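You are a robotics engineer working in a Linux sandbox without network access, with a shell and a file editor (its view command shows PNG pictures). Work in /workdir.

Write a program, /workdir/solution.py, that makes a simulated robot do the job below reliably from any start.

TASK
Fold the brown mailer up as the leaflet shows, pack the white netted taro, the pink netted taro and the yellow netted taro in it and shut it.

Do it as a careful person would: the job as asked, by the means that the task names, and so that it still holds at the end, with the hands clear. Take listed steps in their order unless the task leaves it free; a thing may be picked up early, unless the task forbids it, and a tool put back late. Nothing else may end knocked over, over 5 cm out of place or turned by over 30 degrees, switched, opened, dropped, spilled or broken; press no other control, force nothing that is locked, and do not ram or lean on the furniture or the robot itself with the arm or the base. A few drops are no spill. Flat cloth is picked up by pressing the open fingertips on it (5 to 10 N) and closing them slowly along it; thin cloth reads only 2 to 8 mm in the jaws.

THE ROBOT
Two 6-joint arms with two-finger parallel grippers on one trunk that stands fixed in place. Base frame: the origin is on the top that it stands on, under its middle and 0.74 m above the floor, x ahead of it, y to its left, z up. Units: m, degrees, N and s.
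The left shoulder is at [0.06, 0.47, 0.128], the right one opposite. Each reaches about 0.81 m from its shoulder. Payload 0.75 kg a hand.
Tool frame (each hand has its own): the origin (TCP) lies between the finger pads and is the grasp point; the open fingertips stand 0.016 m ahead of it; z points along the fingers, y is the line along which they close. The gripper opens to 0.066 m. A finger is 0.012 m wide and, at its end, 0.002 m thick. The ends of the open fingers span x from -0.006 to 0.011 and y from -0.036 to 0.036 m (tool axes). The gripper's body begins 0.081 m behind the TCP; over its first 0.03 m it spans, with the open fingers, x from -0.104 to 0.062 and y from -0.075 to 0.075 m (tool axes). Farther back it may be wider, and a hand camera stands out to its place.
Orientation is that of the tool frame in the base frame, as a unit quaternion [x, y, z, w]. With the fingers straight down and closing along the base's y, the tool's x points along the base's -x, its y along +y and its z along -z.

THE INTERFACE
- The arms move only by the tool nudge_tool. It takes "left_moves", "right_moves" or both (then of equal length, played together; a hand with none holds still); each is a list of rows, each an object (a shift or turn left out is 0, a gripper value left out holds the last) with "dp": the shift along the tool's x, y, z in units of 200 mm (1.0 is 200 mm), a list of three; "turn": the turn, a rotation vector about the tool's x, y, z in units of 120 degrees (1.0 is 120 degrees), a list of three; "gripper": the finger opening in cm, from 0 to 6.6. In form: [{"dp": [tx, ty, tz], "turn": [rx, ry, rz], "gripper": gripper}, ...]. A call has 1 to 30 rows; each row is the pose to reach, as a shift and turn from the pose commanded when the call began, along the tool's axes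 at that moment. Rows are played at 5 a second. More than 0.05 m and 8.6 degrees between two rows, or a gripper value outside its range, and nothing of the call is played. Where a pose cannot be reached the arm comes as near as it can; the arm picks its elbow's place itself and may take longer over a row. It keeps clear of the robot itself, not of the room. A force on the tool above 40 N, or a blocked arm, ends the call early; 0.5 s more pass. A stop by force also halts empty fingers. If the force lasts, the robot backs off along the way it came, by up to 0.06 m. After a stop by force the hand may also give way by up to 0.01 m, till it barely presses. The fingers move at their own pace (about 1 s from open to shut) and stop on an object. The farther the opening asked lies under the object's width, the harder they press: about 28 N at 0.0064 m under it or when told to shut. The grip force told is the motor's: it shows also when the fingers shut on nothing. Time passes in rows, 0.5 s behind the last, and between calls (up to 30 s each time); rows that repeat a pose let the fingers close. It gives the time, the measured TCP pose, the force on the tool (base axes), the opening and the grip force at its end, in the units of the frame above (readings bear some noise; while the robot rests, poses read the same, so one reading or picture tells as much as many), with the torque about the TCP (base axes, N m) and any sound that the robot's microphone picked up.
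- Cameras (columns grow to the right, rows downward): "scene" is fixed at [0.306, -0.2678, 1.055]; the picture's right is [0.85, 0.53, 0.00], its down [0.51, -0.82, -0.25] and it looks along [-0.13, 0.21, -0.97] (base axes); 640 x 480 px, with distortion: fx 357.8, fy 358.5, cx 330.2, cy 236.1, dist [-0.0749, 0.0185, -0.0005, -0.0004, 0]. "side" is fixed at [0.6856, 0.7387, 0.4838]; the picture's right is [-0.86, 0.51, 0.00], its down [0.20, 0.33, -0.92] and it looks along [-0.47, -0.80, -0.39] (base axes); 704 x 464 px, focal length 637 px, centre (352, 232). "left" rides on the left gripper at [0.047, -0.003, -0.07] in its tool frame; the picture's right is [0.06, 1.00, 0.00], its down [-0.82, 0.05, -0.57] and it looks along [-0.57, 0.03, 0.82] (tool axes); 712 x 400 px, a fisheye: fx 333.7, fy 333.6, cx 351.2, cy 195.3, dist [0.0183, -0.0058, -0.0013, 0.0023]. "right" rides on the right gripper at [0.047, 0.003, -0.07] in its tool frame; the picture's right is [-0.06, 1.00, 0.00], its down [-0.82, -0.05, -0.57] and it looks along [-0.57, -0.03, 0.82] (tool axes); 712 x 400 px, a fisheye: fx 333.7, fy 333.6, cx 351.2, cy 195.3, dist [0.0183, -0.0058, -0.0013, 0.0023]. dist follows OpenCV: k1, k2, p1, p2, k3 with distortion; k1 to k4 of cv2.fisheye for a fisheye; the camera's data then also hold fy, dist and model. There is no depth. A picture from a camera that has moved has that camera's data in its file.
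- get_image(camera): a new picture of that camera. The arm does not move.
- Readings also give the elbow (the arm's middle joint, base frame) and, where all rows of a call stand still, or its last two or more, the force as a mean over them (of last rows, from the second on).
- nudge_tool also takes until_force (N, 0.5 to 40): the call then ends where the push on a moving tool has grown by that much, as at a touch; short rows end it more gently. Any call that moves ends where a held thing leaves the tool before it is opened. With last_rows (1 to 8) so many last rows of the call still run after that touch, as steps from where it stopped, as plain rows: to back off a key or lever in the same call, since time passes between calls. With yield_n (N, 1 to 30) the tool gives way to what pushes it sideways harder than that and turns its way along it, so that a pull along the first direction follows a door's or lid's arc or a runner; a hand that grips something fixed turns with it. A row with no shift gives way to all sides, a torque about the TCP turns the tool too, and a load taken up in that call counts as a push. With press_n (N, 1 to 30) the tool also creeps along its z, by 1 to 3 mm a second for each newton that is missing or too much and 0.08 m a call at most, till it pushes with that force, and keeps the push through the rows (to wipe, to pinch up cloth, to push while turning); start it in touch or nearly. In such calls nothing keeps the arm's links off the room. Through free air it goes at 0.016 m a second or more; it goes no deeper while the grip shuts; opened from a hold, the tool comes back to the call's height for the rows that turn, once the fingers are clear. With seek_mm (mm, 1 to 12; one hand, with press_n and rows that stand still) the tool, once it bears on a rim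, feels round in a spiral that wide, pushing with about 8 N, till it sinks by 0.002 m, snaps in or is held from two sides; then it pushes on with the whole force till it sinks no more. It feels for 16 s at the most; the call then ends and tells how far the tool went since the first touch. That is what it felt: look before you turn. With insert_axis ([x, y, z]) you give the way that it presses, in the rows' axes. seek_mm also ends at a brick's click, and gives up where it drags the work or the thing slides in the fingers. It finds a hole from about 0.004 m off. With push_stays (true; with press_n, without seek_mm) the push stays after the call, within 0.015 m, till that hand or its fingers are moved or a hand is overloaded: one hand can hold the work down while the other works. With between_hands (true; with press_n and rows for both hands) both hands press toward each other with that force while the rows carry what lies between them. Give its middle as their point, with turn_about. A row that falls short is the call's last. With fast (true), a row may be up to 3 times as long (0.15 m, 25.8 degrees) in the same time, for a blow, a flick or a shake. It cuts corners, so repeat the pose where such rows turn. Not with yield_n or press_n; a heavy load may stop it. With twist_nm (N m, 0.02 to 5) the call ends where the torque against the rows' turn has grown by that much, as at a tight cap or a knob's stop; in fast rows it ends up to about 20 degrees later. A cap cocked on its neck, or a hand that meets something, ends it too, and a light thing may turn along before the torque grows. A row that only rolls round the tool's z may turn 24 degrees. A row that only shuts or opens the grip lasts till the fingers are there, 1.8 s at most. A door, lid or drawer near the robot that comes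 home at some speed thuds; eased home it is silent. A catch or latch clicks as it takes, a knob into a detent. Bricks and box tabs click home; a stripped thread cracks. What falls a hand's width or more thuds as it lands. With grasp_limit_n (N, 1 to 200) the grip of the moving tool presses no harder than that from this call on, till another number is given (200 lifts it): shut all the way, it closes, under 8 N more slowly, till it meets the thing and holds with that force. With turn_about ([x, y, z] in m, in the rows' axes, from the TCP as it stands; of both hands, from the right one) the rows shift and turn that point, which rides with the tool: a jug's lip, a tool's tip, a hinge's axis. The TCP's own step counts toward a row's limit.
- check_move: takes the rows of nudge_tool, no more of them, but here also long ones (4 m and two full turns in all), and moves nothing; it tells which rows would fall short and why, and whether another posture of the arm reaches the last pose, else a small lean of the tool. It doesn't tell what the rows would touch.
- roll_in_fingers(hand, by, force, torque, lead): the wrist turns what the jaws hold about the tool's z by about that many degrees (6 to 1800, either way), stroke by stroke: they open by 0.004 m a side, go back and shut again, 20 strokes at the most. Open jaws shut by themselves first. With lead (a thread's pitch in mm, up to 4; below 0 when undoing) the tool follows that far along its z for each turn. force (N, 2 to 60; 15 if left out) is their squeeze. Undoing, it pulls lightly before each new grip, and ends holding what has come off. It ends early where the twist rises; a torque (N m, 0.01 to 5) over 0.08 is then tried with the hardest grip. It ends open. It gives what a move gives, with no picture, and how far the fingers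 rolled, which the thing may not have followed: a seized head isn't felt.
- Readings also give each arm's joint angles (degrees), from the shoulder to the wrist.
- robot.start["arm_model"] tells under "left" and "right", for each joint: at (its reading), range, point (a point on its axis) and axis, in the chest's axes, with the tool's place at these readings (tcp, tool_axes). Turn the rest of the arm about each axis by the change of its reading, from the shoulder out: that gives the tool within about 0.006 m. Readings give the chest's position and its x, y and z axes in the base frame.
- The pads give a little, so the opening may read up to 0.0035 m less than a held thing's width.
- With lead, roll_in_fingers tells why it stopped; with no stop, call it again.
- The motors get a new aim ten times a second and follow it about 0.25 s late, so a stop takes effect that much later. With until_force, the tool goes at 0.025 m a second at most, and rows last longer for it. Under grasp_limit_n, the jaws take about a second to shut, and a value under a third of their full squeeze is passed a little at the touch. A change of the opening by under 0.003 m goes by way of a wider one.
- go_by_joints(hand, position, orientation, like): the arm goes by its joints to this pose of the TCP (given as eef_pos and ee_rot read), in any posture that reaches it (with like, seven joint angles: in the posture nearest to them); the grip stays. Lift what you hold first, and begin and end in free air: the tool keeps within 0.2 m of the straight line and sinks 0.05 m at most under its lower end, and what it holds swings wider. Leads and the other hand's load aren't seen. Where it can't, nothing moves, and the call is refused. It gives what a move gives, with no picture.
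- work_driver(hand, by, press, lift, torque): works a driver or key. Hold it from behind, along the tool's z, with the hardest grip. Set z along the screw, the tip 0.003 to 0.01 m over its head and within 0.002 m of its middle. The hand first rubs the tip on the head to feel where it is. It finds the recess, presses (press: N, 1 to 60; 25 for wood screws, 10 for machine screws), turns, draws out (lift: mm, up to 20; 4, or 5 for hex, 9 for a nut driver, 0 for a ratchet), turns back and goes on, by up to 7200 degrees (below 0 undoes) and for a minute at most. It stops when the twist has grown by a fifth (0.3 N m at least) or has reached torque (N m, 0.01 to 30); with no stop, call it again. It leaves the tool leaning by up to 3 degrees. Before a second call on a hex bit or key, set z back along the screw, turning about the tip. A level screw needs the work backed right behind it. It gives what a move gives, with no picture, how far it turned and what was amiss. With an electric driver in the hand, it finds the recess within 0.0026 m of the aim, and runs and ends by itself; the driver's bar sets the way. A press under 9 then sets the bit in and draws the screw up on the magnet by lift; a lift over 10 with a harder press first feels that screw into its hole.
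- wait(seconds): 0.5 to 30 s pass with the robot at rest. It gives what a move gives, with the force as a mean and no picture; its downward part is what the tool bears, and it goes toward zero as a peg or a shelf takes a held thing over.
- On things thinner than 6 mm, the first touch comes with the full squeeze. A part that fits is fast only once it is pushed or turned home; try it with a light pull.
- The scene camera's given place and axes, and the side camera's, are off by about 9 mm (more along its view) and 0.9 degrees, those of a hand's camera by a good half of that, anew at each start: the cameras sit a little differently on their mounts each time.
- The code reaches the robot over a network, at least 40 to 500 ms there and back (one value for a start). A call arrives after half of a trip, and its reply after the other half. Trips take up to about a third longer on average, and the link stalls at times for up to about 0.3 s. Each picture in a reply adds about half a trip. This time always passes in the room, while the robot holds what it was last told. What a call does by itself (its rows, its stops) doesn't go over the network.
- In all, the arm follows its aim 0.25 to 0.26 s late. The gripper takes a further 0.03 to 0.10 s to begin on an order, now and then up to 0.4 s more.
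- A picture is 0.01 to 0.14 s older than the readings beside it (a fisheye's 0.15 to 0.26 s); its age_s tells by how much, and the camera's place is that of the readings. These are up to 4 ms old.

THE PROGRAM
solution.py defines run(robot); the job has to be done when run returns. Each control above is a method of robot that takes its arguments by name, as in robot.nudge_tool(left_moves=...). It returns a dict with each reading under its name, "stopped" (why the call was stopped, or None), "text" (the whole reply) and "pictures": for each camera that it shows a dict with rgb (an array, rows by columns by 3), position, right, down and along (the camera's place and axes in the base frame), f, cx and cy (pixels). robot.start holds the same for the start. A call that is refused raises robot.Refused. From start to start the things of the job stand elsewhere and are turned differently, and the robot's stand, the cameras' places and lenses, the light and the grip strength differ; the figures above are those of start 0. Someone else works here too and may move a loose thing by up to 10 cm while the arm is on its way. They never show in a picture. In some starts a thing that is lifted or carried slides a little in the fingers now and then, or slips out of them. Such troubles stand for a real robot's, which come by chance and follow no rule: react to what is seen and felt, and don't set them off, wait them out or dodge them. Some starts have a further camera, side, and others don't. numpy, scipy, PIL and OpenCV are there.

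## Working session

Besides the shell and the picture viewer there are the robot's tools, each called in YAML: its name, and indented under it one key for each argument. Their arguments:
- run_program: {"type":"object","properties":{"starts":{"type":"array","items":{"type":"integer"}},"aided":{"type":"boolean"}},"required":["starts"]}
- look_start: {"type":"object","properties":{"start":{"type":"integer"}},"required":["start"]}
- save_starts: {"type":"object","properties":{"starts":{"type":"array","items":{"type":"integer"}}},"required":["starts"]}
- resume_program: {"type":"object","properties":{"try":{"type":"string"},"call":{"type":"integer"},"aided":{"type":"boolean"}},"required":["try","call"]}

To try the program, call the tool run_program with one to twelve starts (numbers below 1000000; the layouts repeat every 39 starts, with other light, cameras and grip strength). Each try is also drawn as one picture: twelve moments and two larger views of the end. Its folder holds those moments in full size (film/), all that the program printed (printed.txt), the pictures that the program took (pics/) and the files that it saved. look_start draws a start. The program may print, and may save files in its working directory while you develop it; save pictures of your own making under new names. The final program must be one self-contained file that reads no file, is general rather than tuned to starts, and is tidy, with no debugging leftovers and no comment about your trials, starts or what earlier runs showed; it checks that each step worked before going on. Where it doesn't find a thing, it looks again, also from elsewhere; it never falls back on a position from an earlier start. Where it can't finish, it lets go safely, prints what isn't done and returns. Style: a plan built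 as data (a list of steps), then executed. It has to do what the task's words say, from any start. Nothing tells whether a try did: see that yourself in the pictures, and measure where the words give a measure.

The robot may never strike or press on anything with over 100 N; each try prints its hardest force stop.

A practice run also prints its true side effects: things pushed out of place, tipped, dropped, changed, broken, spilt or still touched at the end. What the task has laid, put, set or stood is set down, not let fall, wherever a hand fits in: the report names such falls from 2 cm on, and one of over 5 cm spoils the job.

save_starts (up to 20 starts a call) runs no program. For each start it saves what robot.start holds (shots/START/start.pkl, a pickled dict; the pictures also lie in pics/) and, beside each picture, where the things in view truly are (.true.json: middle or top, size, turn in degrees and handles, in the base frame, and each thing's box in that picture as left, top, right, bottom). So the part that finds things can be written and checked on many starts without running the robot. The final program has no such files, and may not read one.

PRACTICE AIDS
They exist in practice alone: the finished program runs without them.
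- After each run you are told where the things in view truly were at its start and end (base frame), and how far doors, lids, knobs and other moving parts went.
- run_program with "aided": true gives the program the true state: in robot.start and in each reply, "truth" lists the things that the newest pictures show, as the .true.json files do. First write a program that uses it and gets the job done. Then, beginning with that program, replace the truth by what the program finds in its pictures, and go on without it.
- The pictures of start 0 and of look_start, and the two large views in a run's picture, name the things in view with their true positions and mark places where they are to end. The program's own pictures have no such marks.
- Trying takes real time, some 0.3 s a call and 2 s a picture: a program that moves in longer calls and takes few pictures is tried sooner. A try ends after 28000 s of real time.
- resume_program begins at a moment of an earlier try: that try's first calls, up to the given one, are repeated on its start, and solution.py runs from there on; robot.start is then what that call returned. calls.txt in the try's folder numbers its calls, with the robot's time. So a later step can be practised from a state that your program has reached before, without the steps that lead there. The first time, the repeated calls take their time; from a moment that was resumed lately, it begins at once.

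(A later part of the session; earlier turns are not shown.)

View /workdir/v/a.png

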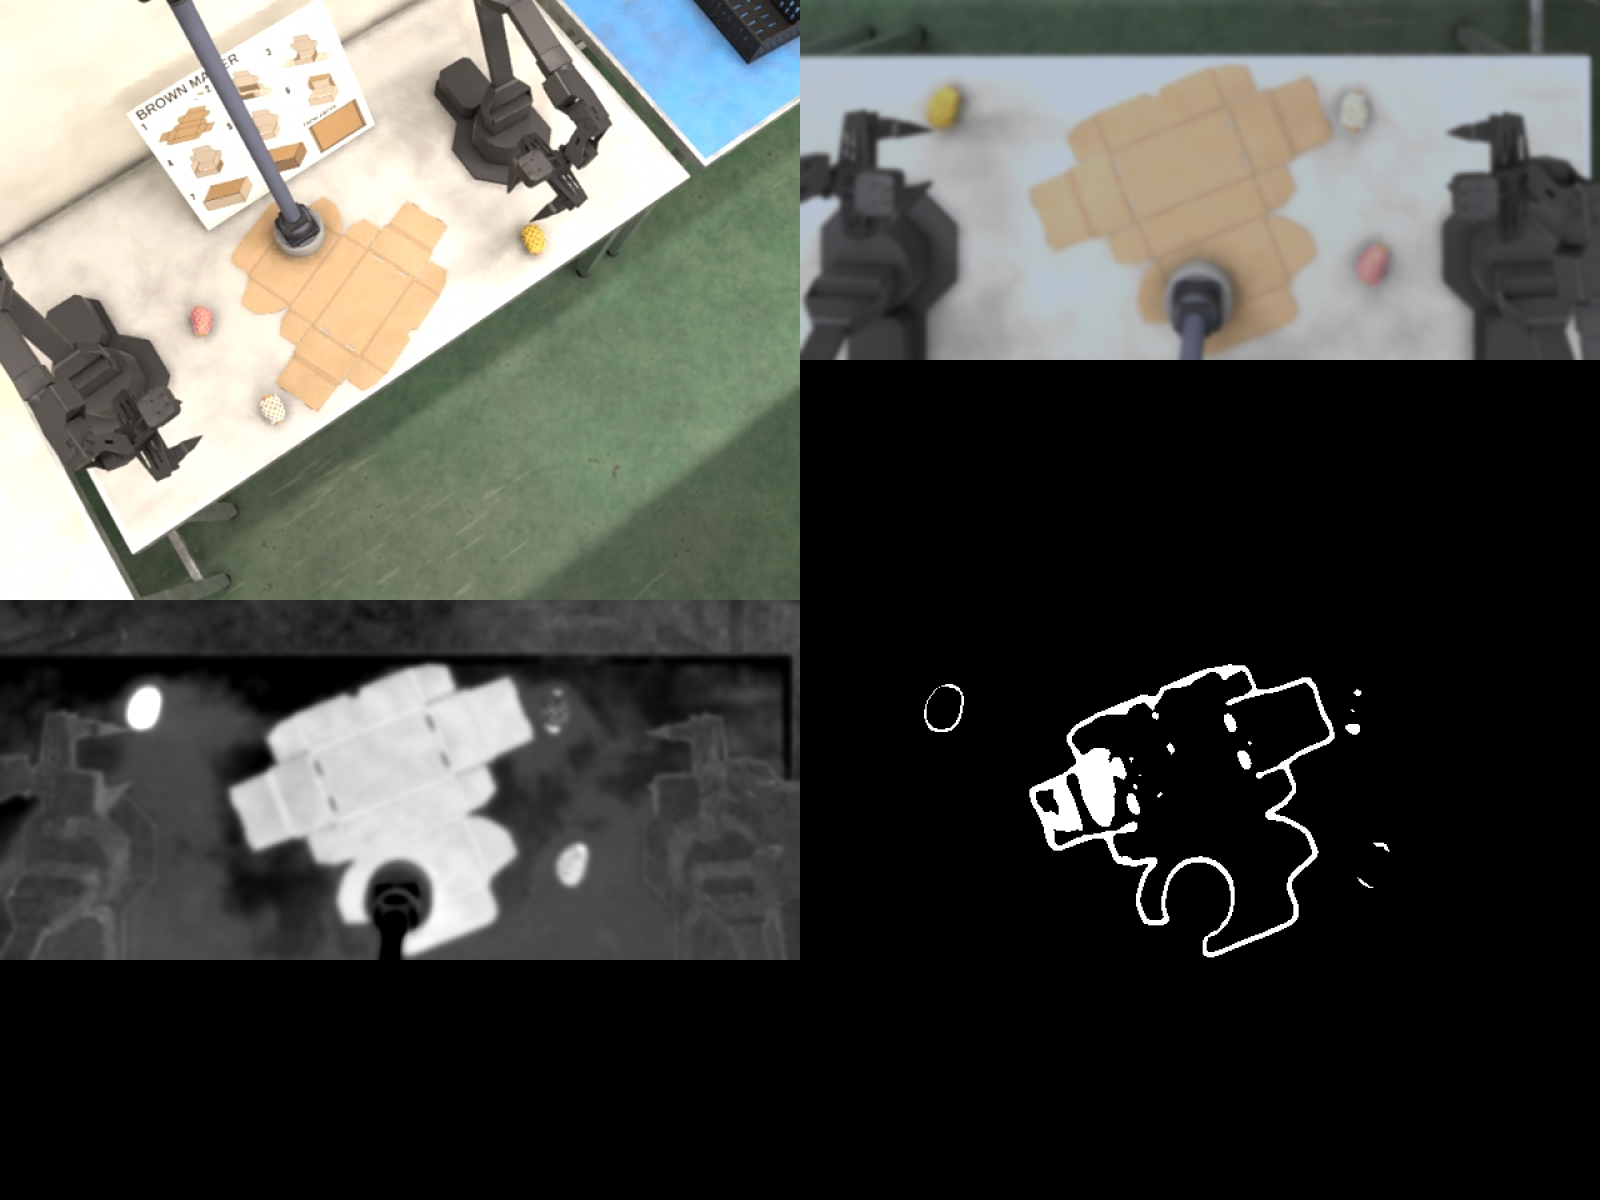

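```bash
cd /workdir && wc -l core.py model.py see.py steps.py devkit.py mk.py dry.py lib2.py && cat core.py
```

```text
  355 core.py
   40 model.py
  224 see.py
  538 steps.py
   96 devkit.py
    8 mk.py
   81 dry.py
   20 lib2.py
 1362 total
import re

import cv2
import numpy as np
from scipy import ndimage, optimize
from scipy.spatial.transform import Rotation

# ---------------------------------------------------------------- geometry (mm, 4x4 poses)

HANDS = ('left', 'right')
SIDE = {'left': 1, 'right': -1}
OTHER = {'left': 'right', 'right': 'left'}


class Failed(Exception):
    """A step did not work."""


def sind(a):
    return np.sin(np.radians(a))


def cosd(a):
    return np.cos(np.radians(a))


def rx(a):
    c, s = np.cos(a), np.sin(a)
    return np.array([[1, 0, 0], [0, c, -s], [0, s, c]])


def ry(a):
    c, s = np.cos(a), np.sin(a)
    return np.array([[c, 0, s], [0, 1, 0], [-s, 0, c]])


def rz(a):
    c, s = np.cos(a), np.sin(a)
    return np.array([[c, -s, 0], [s, c, 0], [0, 0, 1]])


def spin(v):
    return cv2.Rodrigues(np.asarray(v, float).reshape(3, 1))[0]


def rotvec(R):
    return Rotation.from_matrix(R).as_rotvec()


def pose(R=np.eye(3), p=(0, 0, 0)):
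    T = np.eye(4)
    T[:3, :3], T[:3, 3] = R, p
    return T


def inv(T):
    return pose(T[:3, :3].T, -T[:3, :3].T @ T[:3, 3])


def apply(T, points):
    return np.asarray(points, float) @ T[:3, :3].T + T[:3, 3]


def about(point, axis, degrees):
    """The turn about a line."""
    R = spin(np.radians(degrees) * np.asarray(axis, float))
    return pose(R, point - R @ np.asarray(point, float))


def shift(x, y, z):
    return pose(p=(x, y, z))


def flat(x, y, yaw):
    return pose(rz(np.radians(yaw)), (x, y, 0))


def twisted(v, point):
    """A small motion: a shift v[:3] in mm and a turn v[3:] in degrees about a point."""
    R = spin(np.radians(v[3:]))
    return pose(R, point + v[:3] - R @ point)


def span(a, b, step=5):
    """Even steps after a, up to b."""
    return np.linspace(a, b, max(1, int(np.ceil(abs(b - a) / step))) + 1)[1:]


def yaw_of(T):
    return np.degrees(np.arctan2(T[1, 0], T[0, 0]))


def wrap(degrees, period=360):
    return (degrees + period / 2) % period - period / 2


# ---------------------------------------------------------------- the arms

UPPER_ARM, FOREARM, HAND = np.array([59.55, 0, 300]), 300., 199.7
TOOL = np.array([[0, 0, 1], [0, 1, 0], [-1, 0, 0.]])
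LIMITS = np.radians([[-175, 175], [-104, 70], [-88, 88], [-175, 175], [-105, 126], [-175, 175]])
OPEN = 66.


def shoulder(hand):
    return np.array([60, 470 * SIDE[hand], 128.])


def forward(hand, q):
    R = rz(q[0]) @ ry(q[1])
    elbow = shoulder(hand) + R @ UPPER_ARM
    R = R @ ry(q[2])
    wrist = elbow + R[:, 0] * FOREARM
    R = R @ rx(q[3]) @ ry(q[4]) @ rx(q[5]) @ TOOL
    return pose(R, wrist + R[:, 2] * HAND)


def corrected(hand, q, error):
    """The true tool pose; error holds the offsets of the joints (6), of the arm's base (6) and of its camera (6)."""
    return twisted(error[6:12], shoulder(hand)) @ forward(hand, q + np.radians(error[:6]))


def inverse(hand, T, near=None):
    """The joint angles for a tool pose, or None where it is out of reach."""
    w = T[:3, 3] - T[:3, 2] * HAND - shoulder(hand)
    d, upper = np.linalg.norm(w), np.linalg.norm(UPPER_ARM)
    if not 60 < d < upper + FOREARM - 1:
        return None
    waist, rise = np.arctan2(w[1], w[0]), np.arctan2(w[2], np.hypot(w[0], w[1]))
    b = np.arctan2(UPPER_ARM[2], UPPER_ARM[0]) - rise - np.arccos((upper**2 + d*d - FOREARM**2) / (2*upper*d))
    c = -rise + np.arccos((FOREARM**2 + d*d - upper**2) / (2*FOREARM*d))
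    M = (rz(waist) @ ry(c)).T @ T[:3, :3] @ TOOL.T
    pitch, roll, twist = np.arccos(np.clip(M[0, 0], -1, 1)), np.arctan2(M[1, 0], -M[2, 0]), np.arctan2(M[0, 1], M[0, 2])
    ways = [np.array([waist, b, c - b, roll, pitch, twist]),
            np.array([waist, b, c - b, roll + np.pi, -pitch, twist + np.pi])]
    if near is None:
        return ways[0]
    for q in ways:
        q[3::2] += 2*np.pi * np.round((near[3::2] - q[3::2]) / (2*np.pi))
    return min(ways, key=lambda q: np.abs(q - near).sum())


def joints(hand, reply):
    """The motors' angles in a reply, refined by the more finely read tool position."""
    q = np.radians(np.array(reply[hand + '_joint angles'], float)[[0, 1, 3, 4, 5, 6]])
    q[2] -= np.pi / 2
    if hand == 'left':
        q[[0, 3, 5]] *= -1
    p = forward(hand, q)[:3, 3]
    J = np.array([(forward(hand, q + 1e-5 * e)[:3, 3] - p) / 1e-5 for e in np.eye(6)]).T
    miss = np.array(reply[hand + '_eef_pos']) * 1e3 - p
    return q + J.T @ np.linalg.solve(J @ J.T + 3600 * np.eye(3), miss)


def rows(T, grip, waypoints, step, turn):
    """Short, even steps through waypoints, each a pose or (pose or None, opening)."""
    out = []
    for w in waypoints:
        W, goal = w if isinstance(w, tuple) else (w, grip)
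        W = T if W is None else W
        rv, d = rotvec(T[:3, :3].T @ W[:3, :3]), W[:3, 3] - T[:3, 3]
        n = max(1, int(np.ceil(max(np.linalg.norm(d) / step, np.degrees(np.linalg.norm(rv)) / turn) - 1e-6)))
        out += [(pose(T[:3, :3] @ spin(rv * i / n), T[:3, 3] + d * i / n), grip + (goal - grip) * i / n)
                for i in range(1, n + 1)]
        T, grip = W, goal
    return out


class Arm:
    """One arm: its calibration, its aim, and a model of the play that friction leaves in its joints."""

    def __init__(self, hand, reply):
        self.hand = hand
        self.error = np.zeros(18)
        self.sag = np.zeros(6)          # read angle minus commanded angle, without friction
        self.way = np.zeros(6)          # side of its play on which each joint lies, -1 to 1
        self.read = joints(hand, reply)
        self.grip = min(OPEN, reply[hand + '_opening'] * 1e3)
        self.pressing = False
        self.halt()

    def halt(self):
        """The command is now the measured pose."""
        self.sent = self.read.copy()
        self.aim = self.true()

    def true(self):
        return corrected(self.hand, self.read, self.error)

    def solve(self, T, near=None):
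        """The readings of the joints at a true pose, or None where it is out of reach."""
        base, offset = twisted(self.error[6:12], shoulder(self.hand)), np.radians(self.error[:6])
        q = inverse(self.hand, inv(base) @ T, None if near is None else near + offset)
        return None if q is None else q - offset

    def play(self, q):
        outward = forward(self.hand, q)[:2, 2] @ (np.cos(q[0]), np.sin(q[0]))
        elbow = (ry(q[1]) @ UPPER_ARM)[0]
        return 0.92 * np.radians([0.3, max(0.3, 0.48 + 0.0016 * elbow), 0.43 + 0.2 * outward, 0.22, 0.08, 0.33])

    def commands(self, path):
        """For true poses, the joint commands that lead there and the sides of the play that they take up."""
        out, way, sent = [], self.way.copy(), self.sent
        at = self.solve(self.aim, self.read) if self.pressing else self.read.copy()
        for T, grip in path:
            q = self.solve(T, at)
            if q is None:
                raise Failed(f'the {self.hand} arm cannot reach {np.round(T[:3, 3])}')
            moves = np.abs(q - at) > np.radians(0.07)
            way = np.where(moves, np.sign(q - at), way)
            at = np.where(moves, q, at)
            sent = np.where(moves, q - self.sag + self.play(q) * way, sent)
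            if (sent < LIMITS[:, 0]).any() or (sent > LIMITS[:, 1]).any():
                raise Failed(f'the {self.hand} arm meets a joint limit {np.round(np.degrees(sent))}')
            out.append((T, grip, sent, way))
        return out

    def table(self, plan):
        """The commands as rows for the robot."""
        back = inv(forward(self.hand, self.sent))
        steps = [(back @ forward(self.hand, sent), grip) for _, grip, sent, _ in plan]
        return [{'dp': (D[:3, 3] / 200).tolist(), 'turn': (np.degrees(rotvec(D[:3, :3])) / 120).tolist(),
                 'gripper': float(np.clip(grip / 10, 0, 6.6))} for D, grip in steps]

    def observe(self, reply, learn):
        before, self.read = self.read, joints(self.hand, reply)
        if learn and not self.pressing:
            lag, play = self.read - self.sent, self.play(self.read)
            moved = np.abs(self.read - before) > np.radians(0.1)
            self.sag = np.where(moved, lag + play * self.way, np.clip(self.sag, lag - play, lag + play))


class Arms:
    """Moves the hands along true poses."""

    def __init__(self, robot):
        self.robot, self.reply = robot, robot.start
        self.arm = {h: Arm(h, robot.start) for h in HANDS}

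    def __getitem__(self, hand):
        return self.arm[hand]

    def force(self, hand):
        return np.array(self.reply[hand + '_ft_force'])

    def opening(self, hand):
        return self.reply[hand + '_opening'] * 1e3

    def move(self, waypoints, step=30, turn=5.5, rest=0, carrying=False, **options):
        """waypoints: for each hand a list of poses or of (pose, opening). Returns why it was stopped, or None."""
        paths = {h: rows(self[h].aim, self[h].grip, w, step, turn) for h, w in waypoints.items()}
        n = max(map(len, paths.values())) + rest
        paths = {h: p + p[-1:] * (n - len(p)) for h, p in paths.items()}
        for h, p in paths.items():
            self[h].commands(p)
        first = 0
        while first < n:
            plans, moves = {h: self[h].commands(p[first:first + 30]) for h, p in paths.items()}, {}
            for h, plan in plans.items():
                moves[h + '_moves'] = self[h].table(plan)
            self.reply = self.robot.nudge_tool(**moves, **options)
            stopped = self.reply['stopped'] or next((k for k in self.reply if 'out of reach' in k), None)
            for h, plan in plans.items():
                self[h].aim, self[h].grip, self[h].sent, self[h].way = plan[-1]
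            for h in HANDS:
                self[h].observe(self.reply, h in plans and not stopped)
                if stopped:
                    self[h].halt()
            if stopped and (carrying or 'left the tool' not in stopped):
                return stopped
            row = re.search(r'row (\d+)', stopped or '')
            first += min(int(row[1]), max(1, n - first - 1)) if row else 30
        return None

    def go(self, waypoints, **options):
        stopped = self.move(waypoints, **options)
        if stopped:
            raise Failed('a move was stopped: ' + stopped)

    def wait(self, seconds):
        self.reply = self.robot.wait(seconds=seconds)
        for arm in self.arm.values():
            arm.observe(self.reply, False)

    def allows(self, hand, poses):
        """Whether the arm can go through these poses without meeting a limit or the robot itself."""
        arm = self[hand]
        try:
            plan = arm.commands(rows(arm.aim, arm.grip, poses, 60, 15))
            return 'short' not in self.robot.check_move(**{hand + '_moves': arm.table(plan[-30:])})['text']
        except (Failed, self.robot.Refused):
            return False

    def settle(self, *hands, within=0.8):
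        for _ in range(3):
            off = [h for h in hands if np.linalg.norm(self[h].true()[:3, 3] - self[h].aim[:3, 3]) > within]
            if not off:
                return
            self.go({h: [self[h].aim] for h in off})

    def postures(self, hand, poses):
        """The postures at the first pose from which the arm can follow all the poses, as (margin, joints)."""
        first, out = self[hand].solve(poses[0]), []
        if first is None:
            return out
        for start in (first, first * (1, 1, 1, 1, -1, 1) - np.pi * np.sign(first) * (0, 0, 0, 1, 0, 1)):
            q, margin = start, np.pi
            for T, _ in rows(poses[0], 0, poses, 20, 4):
                before, q = q, self[hand].solve(T, q)
                if q is None:
                    return out
                margin = min(margin, (q - LIMITS[:, 0]).min(), (LIMITS[:, 1] - q).min(), 0.6 - np.abs(q - before).max())
            out.append((np.degrees(margin), start))
        return out

    def enter(self, hand, poses):
        """Goes to the first of the poses, which lies in free air, in a posture that suits them all."""
        arm = self[hand]
        ways = self.postures(hand, [arm.aim] + poses)
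        if any(margin > 6 and np.abs(q - arm.read).max() < 1 for margin, q in ways):
            return self.go({hand: poses[:1]}, step=32, turn=6)
        margin, q = max(self.postures(hand, poses), key=lambda way: way[0], default=(0, None))
        if margin < 3:
            raise Failed(f'the {hand} arm cannot follow the move from {np.round(poses[0][:3, 3])}')
        self.jump(hand, q)

    def jump(self, hand, q):
        """Goes through free air by the joints; this also sets the command exactly."""
        arm, M, like = self[hand], forward(hand, q), q.copy()
        if hand == 'left':
            like[[0, 3, 5]] *= -1
        like = np.insert(np.degrees(like) + (0, 0, 90, 0, 0, 0), 2, 0)
        self.reply = self.robot.go_by_joints(hand=hand, position=(M[:3, 3] / 1e3).tolist(), like=like.tolist(),
                                             orientation=Rotation.from_matrix(M[:3, :3]).as_quat().tolist())
        arm.way, arm.sent, arm.aim = np.sign(q - arm.read), q, corrected(hand, q, arm.error)
        arm.observe(self.reply, not self.reply['stopped'])
        if self.reply['stopped']:
            arm.halt()


DOWN = np.array([[0, 1, 0], [1, 0, 0], [0, 0, -1.]])
MIRROR = np.diag([-1., 1, 1, 1])


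def fingers(point, heading, tilt=0, swing=0, across=0, edge=2.7):
    """The tool pose with a fingertip at a point. The fingers close along the heading and point down, tilted toward
    the heading and swung toward the tool's x; across and edge place the point along the tool's y and x."""
    R = rz(np.radians(heading)) @ DOWN @ rx(-np.radians(tilt)) @ ry(np.radians(swing))
    return pose(R, np.asarray(point, float) - R @ (edge, across, 16))


def mirrored(T, side):
    """A tool pose laid out for the mailer's right side, for either side."""
    return T if side > 0 else MIRROR @ T @ np.diag([1., -1, 1, 1])
```

```bash
cd /workdir && cat model.py see.py
```

```text
# ---------------------------------------------------------------- the mailer
# Its frame has u toward the left arm, v toward the lid and z up. Panels are laid out on the flat blank.

def both(half):
    return half + [(-u, v) for u, v in half[::-1]]


def sided(name, parent, hinge, outline):
    """A panel and its mirror image."""
    return {(name, s): (parent if isinstance(parent, str) else (parent[0], s), (hinge * s, 0, 1.5), (0, -s, 0),
                        [(u * s, v) for u, v in outline][::s]) for s in (1, -1)}


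EAR = [(95, 59), (143, 59), (147.8, 64.5), (147.8, 101.2), (123, 115.4), (95, 117.3)]
PANELS = {      # name: parent, a point of the crease, its axis, outline (anticlockwise)
    'floor': (None, None, None, both([(98.3, -56.5), (98.3, 56.5)])),
    'front': ('floor', (0, -56.5, 1.5), (-1, 0, 0), both([(3.5, -109), (8.5, -114), (10, -119), (95, -119), (95, -56.5)])),
    'back': ('floor', (0, 56.5, 1.5), (1, 0, 0), both([(95, 56.5), (95, 119.7)])),
    'lid': ('back', (0, 119.7, 1.5), (1, 0, 0), both([(87, 119.7), (87, 230)])),
    'tuck': ('lid', (0, 230, 1.5), (1, 0, 0), both([(82.4, 230), (82.4, 267), (79.4, 277), (72, 284.1), (62, 287)])),
    **sided('front ear', 'front', 95, [(u, -v) for u, v in EAR[::-1]]),
    **sided('back ear', 'back', 95, EAR),
    **sided('wing', 'lid', 87, [(87, 122), (100, 125.5), (111.8, 132.3), (121.7, 141.3), (131.5, 153.4), (141.5, 168.7),
                                (141.5, 204), (89, 223), (87, 223)]),
    **sided('outer', 'floor', 98.3, [(98.3, -57.6), (161.2, -57.6), (161.2, 57.6), (98.3, 57.6)]),
    **sided('top', ('outer',), 161.2, [(161.2, -53.7), (168.2, -53.4), (168.2, 53.4), (161.2, 53.7)]),
    **sided('inner', ('top',), 168.2, [(168.2, -53.4), (229.6, -50.3), (229.6, -39.5), (232.1, -38), (232.1, -19.5),
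                                       (229.6, -18.5), (229.6, 18.5), (232.1, 19.5), (232.1, 38), (229.6, 39.5),
                                       (229.6, 50.3), (168.2, 53.4)]),
}


def panel_poses(fold):
    """For the angles of the creases, what takes each panel from the flat blank to its place."""
    out = {}
    for name, (parent, point, axis, _) in PANELS.items():
        out[name] = out[parent] @ about(point, axis, fold.get(name, 0)) if parent else np.eye(4)
    return out


# ---------------------------------------------------------------- pictures

def camera_pose(picture):
    R = np.array([picture['right'], picture['down'], picture['along']]).T
    return pose(Rotation.from_matrix(R).as_matrix(), np.array(picture['position']) * 1e3)


def sample(image, px, outside=0, order=1):
    return ndimage.map_coordinates(image, [px[..., 1], px[..., 0]], order=order, cval=outside)


class View:
    """A picture, the pose T of its camera and how far that may be off (mm, degrees).
    Its brown is zero for all that is grey; dark marks the arms."""

    def __init__(self, picture, T, doubt=(0.7, 0.15)):
        self.lens, self.T, self.doubt = picture, T, doubt
        self.rgb = cv2.GaussianBlur(picture['rgb'].astype(np.float32), (0, 0), 0.7) + 1
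        red, green, blue = self.rgb.transpose(2, 0, 1)
        grey = (np.abs(red / blue - 1.05) < 0.3) & (green < 1.15 * red) & (green > np.percentile(green, 55)) & (red < 250)
        white = np.median(self.rgb[grey], 0) if grey.sum() > 500 else np.full(3, 150, np.float32)
        self.rgb /= white
        self.brown = self.rgb[..., 0] - self.rgb[..., 2]
        dark = (self.rgb.max(2) < 0.55) & (np.ptp(self.rgb, axis=2) < 0.07)
        self.dark = cv2.morphologyEx(dark.astype(np.uint8), cv2.MORPH_OPEN, np.ones((5, 5), np.uint8))

    def project(self, points):
        x, y, z = np.moveaxis(apply(inv(self.T), points), -1, 0)
        k = self.lens.get('dist', [0] * 5)
        if self.lens.get('model') == 'fisheye':
            r = np.hypot(x, y) + 1e-9
            t = np.arctan2(r, z)
            t2 = np.minimum(t * t, 1.7)
            scale = t * (1 + t2 * (k[0] + t2 * (k[1] + t2 * (k[2] + t2 * k[3])))) / r
            a, b = x * scale, y * scale
        else:
            a, b = x / np.maximum(z, 1), y / np.maximum(z, 1)
            r2 = np.minimum(a * a + b * b, 2)
            scale = 1 + r2 * (k[0] + r2 * (k[1] + r2 * k[4]))
            a, b = (a * scale + 2 * k[2] * a * b + k[3] * (r2 + 2 * a * a),
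                    b * scale + 2 * k[3] * a * b + k[2] * (r2 + 2 * b * b))
        return np.stack([self.lens['cx'] + self.lens['f'] * a,
                         self.lens['cy'] + self.lens.get('fy', self.lens['f']) * b], -1)

    def from_above(self, image, xs, ys, z=0, outside=0):
        """An image of this view, resampled on a level grid (rows along x)."""
        x, y = np.meshgrid(xs, ys, indexing='ij')
        return sample(image, self.project(np.stack([x, y, np.full(x.shape, z)], -1)), outside)

    def edges(self, px, normal, reach, image=None):
        """How far along the normals the card ends, in pixels, and where such an end is seen."""
        image = self.brown if image is None else image
        k = np.arange(-reach - 3, reach + 3.1, 0.5)
        lines = px[:, None] + k[:, None] * normal[:, None]
        v, rows_ = sample(image, lines, np.nan), np.arange(len(px))
        drop = np.nan_to_num(v[:, 4:-8] - v[:, 8:-4])
        before, peak, after = drop[:, :-2], drop[:, 1:-1], drop[:, 2:]
        ends = (v[:, 13:-1] < 0.5 * v[:, 1:-13]) & (peak > 0.06) & (peak >= before) & (peak >= after)
        where = k[7:-7] + 0.25 * (before - after) / np.minimum(before - 2 * peak + after, -1e-6) * ends
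        j = np.argmax(peak * ends * np.exp(-0.5 * (where / reach) ** 2), 1)
        return where[rows_, j], ends[rows_, j]


def outline_samples(step=5):
    owner, points, tangents = [], [], []
    for i, (_, _, _, outline) in enumerate(PANELS.values()):
        for a, b in zip(np.array(outline, float), np.roll(outline, -1, 0)):
            n = int(np.ceil(np.linalg.norm(b - a) / step))
            owner += [i] * n
            points += [(*(a + (b - a) * k / n), 0) for k in range(n)]
            tangents += [(*(b - a) / n, 0)] * n
    return np.array(owner), np.array(points), np.array(tangents)


OWNER, POINTS, TANGENTS = outline_samples()


def carried_by(crease):
    """Which of the outline samples turn with a crease."""
    def hangs(name):
        return name is not None and (name == crease or hangs(PANELS[name][0]))
    return np.array([hangs(name) for name in PANELS])[OWNER]


def silhouette(view, box, fold):
    """The mailer's mask in a view, and samples of its rim: their numbers, places, pixels and outward normals."""
    M = box @ np.array(list(panel_poses(fold).values()))[OWNER]
    faces = np.array([np.einsum('nij,nj->ni', M[:, :3, :3], POINTS + (0, 0, z)) + M[:, :3, 3] for z in (0, 3)])
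    mask, corners = np.zeros(view.brown.shape, np.uint8), view.project(faces)
    for i in range(len(PANELS)):
        for face in corners[:, OWNER == i]:
            cv2.fillPoly(mask, [np.round(face.clip(-3000, 3000) * 16).astype(np.int32)], 1, shift=4)
    half = np.einsum('nij,nj->ni', M[:, :3, :3], TANGENTS) / 2
    px = view.project(faces + half)
    along = px[1] - corners[1]
    length = np.linalg.norm(along, axis=1) + 1e-9
    number = np.tile(np.arange(len(OWNER)), 2)
    normal = np.concatenate([along[:, ::-1] * (s, -s) / length[:, None] for s in (1, -1)])
    face = ((px[1] - px[0])[number] * normal).sum(1) > 0
    px, place = px[face.astype(int), number], (faces + half)[face.astype(int), number]
    rim = (length[number] > 0.25) & (sample(mask, px + 1.7 * normal, 1, 0) == 0) & (sample(mask, px + 4 * normal, 1, 0) == 0)
    rim &= sample(view.dark, px - 3 * normal, 1, 0) == 0
    return mask, number[rim], place[rim], px[rim], normal[rim]


def fit(views, box, fold, slack, reaches=(16, 10, 6, 4, 3)):
    """Lays the mailer's silhouette on the views; slack tells how far 'place', 'yaw' and creases may be off. Returns
    box, fold, the share of the rim that was seen where it belongs, and the covariance of box, creases and cameras."""
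    fold, creases = dict(fold), [name for name in slack if name in PANELS]
    carried = [carried_by(name) for name in creases]
    spread = np.r_[[slack.get('place', 1e-3)] * 2, slack.get('yaw', 1e-3), [slack[name] for name in creases],
                   np.repeat([view.doubt for view in views], 3)]
    total, degree = np.zeros(len(spread)), np.pi / 180
    for reach in np.repeat(reaches, 2):
        poses, J, miss, found = panel_poses(fold), [], [], []
        for k, view in enumerate(views):
            _, number, place, px, normal = silhouette(view, box, fold)
            pull = np.stack([((view.project(place + 0.1 * e) - px) * normal).sum(1) / 0.1 for e in np.eye(3)], 1)
            rows_ = np.zeros((len(px), len(spread)))
            rows_[:, :2], rows_[:, 2] = pull[:, :2], np.cross(place - box[:3, 3], pull)[:, 2] * degree
            for i, name in enumerate(creases):
                T, (_, point, axis, _) = box @ poses[name], PANELS[name]
                rows_[:, 3 + i] = np.cross(place - apply(T, point), pull) @ T[:3, :3] @ axis * degree * carried[i][number]
            first = 3 + len(creases) + 6 * k
            rows_[:, first:first + 6] = -np.c_[pull, np.cross(place - view.T[:3, 3], pull) * degree]
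            offset, seen = view.edges(px, normal, reach)
            J, miss, found = J + [rows_], miss + [offset], found + [seen]
        J, miss, found = np.concatenate(J), np.concatenate(miss), np.concatenate(found)
        scale, step = max(0.7, reach / 4), np.zeros(len(spread))
        for _ in range(4):
            weight = 0.4 * found / (scale**2 + (miss - J @ step) ** 2)
            covariance = np.linalg.inv(J.T @ (J * weight[:, None]) + np.diag(spread**-2.))
            step = covariance @ (J.T @ (weight * miss) - total / spread**2)
        total += step
        box = twisted(np.r_[step[:2], 0, 0, 0, step[2]], box[:3, 3]) @ box
        for name, change in zip(creases, step[3:]):
            fold[name] = fold.get(name, 0) + change
        for view, change in zip(views, step[3 + len(creases):].reshape(-1, 6)):
            view.T = twisted(change, view.T[:3, 3]) @ view.T
    share = (found & (np.abs(miss - J @ step) < 1.5)).sum() / max(len(miss), 80)
    return box, fold, share, covariance


def find_blank(view):
    """The rough pose of the flat blank, by matching its shape at all turns."""
    xs, ys = np.arange(-300, 800, 6.), np.arange(-660, 660, 6.)
    card = (view.from_above(view.brown, xs, ys) > 0.2) * 2. - 1
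    card[view.from_above(view.dark, xs, ys) > 0] = 0
    best = (-np.inf, None)
    for yaw in range(0, 360, 4):
        shape = np.zeros((111, 111), np.float32)
        for _, _, _, outline in PANELS.values():
            cells = np.array(outline) @ rz(np.radians(yaw))[:2, :2].T / 6 + 55
            cv2.fillPoly(shape, [np.round(cells[:, ::-1]).astype(np.int32)], 1)
        _, score, _, (j, i) = cv2.minMaxLoc(cv2.matchTemplate(card.astype(np.float32), shape, cv2.TM_CCORR))
        best = max(best, (score / shape.sum(), flat(xs[i + 55], ys[j + 55], yaw)), key=lambda b: b[0])
    return best


def hand_camera(hand, read, picture, error):
    """The true pose of a hand's camera."""
    mounted = inv(forward(hand, read)) @ camera_pose(picture)
    return corrected(hand, read, error) @ twisted(error[12:], mounted[:3, 3]) @ mounted


def calibrate(shots, blank):
    """From (hand, joints, picture) of the flat blank: the errors of both arms, the blank's pose, and for each arm
    how many of its pictures agree with these."""
    spread = np.r_[np.tile([0.7, 0.5, 0.5, 2.5, 2.5, 2.5, 6, 6, 3, 0.2, 0.3, 0.2, 5, 5, 5, 0.4, 0.4, 0.4], 2), 10, 10, 1.5]
    x, equations, misses = np.zeros(len(spread)), {}, {}

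    def unpack(x):
        return dict(zip(HANDS, (x[:18], x[18:36]))), twisted(np.r_[x[36:38], 0, 0, 0, x[38]], blank[:3, 3]) @ blank

    def miss(x, shot, measured):
        errors, B = unpack(x)
        T, M = hand_camera(*shot, errors[shot[0]]), B @ measured
        return np.r_[(M - T)[:3, 3], np.degrees(rotvec(M[:3, :3] @ T[:3, :3].T))]
    for reaches in ((40, 28, 18, 10, 6, 4, 3), (14, 8, 4, 3)):
        for k, shot in enumerate(shots):
            errors, B = unpack(x)
            view = View(shot[2], hand_camera(*shot, errors[shot[0]]), (15, 3))
            _, _, share, covariance = fit([view], B, {}, {}, reaches)
            if share < 0.6:
                continue
            whiten = np.linalg.inv(np.linalg.cholesky(covariance[3:, 3:] + np.diag([0.6] * 3 + [0.15] * 3) ** 2))
            r, *nudged = [whiten @ miss(x + 1e-3 * e, shot, inv(B) @ view.T) for e in [0, *np.eye(len(x))]]
            J = (nudged - r).T / 1e-3
            equations[k], misses[k] = (J, J @ x - r), 0
            for _ in range(5):
                A, b = (np.concatenate([e[i] / np.hypot(1, misses[j] / 5) for j, e in equations.items()]) for i in (0, 1))
                x = np.linalg.solve(A.T @ A + np.diag(spread**-2.), A.T @ b)
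                misses = {j: np.linalg.norm(e[0] @ x - e[1]) for j, e in equations.items()}
    return *unpack(x), {h: sum(m < 7 for k, m in misses.items() if shots[k][0] == h) for h in HANDS}


def table_edge(view):
    """The x at which the light table ends."""
    xs = np.arange(200, 560.)
    light = view.from_above(view.rgb.min(2), xs, np.arange(-420, 421, 10.)) > 0.55
    light = ndimage.binary_opening(light, np.ones((25, 1), bool))
    return np.median([xs[column].max() for column in light.T if column.any()])


def find_taro(view, colour, near=None, within=150):
    """How well a taro of this colour is seen (up to 1) and its pose, on the table or round a point."""
    xs, ys = np.arange(-100, 440, 2.), np.arange(-600, 600, 2.)
    if near is not None:
        xs, ys = (c + np.arange(-within - 44, within + 45, 2.) for c in near[:2])
    red, green, blue = (ndimage.gaussian_filter(view.from_above(view.rgb[..., c], xs, ys, 19), 1.3) + 0.01 for c in range(3))
    a, b = (red - green) / red, (green - blue) / red
    skin = {'pink': a - b > 0.13, 'yellow': (b > 0.28) & (a > 0),
            'white': (a + b > 0.07) & (a + b < 0.26) & (np.abs(a - b) < 0.1)}[colour] & (red > 0.4)
    x, y = np.meshgrid(*[np.arange(-44, 45, 2.)] * 2, indexing='ij')
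    best = (-np.inf, None)
    for yaw in range(-90, 90, 6):
        r = np.hypot((x * cosd(yaw) + y * sind(yaw)) / 31, (y * cosd(yaw) - x * sind(yaw)) / 22)
        inside, ring = np.clip(1.1 - r**2, 0, None), (r > 1.15) & (r < 1.4)
        shape = (inside / inside.sum() - 0.7 * ring / ring.sum()).astype(np.float32)
        _, score, _, (j, i) = cv2.minMaxLoc(cv2.matchTemplate(skin.astype(np.float32), shape, cv2.TM_CCORR))
        best = max(best, (score, flat(xs[i + 22], ys[j + 22], yaw)), key=lambda b: b[0])
    return best
```

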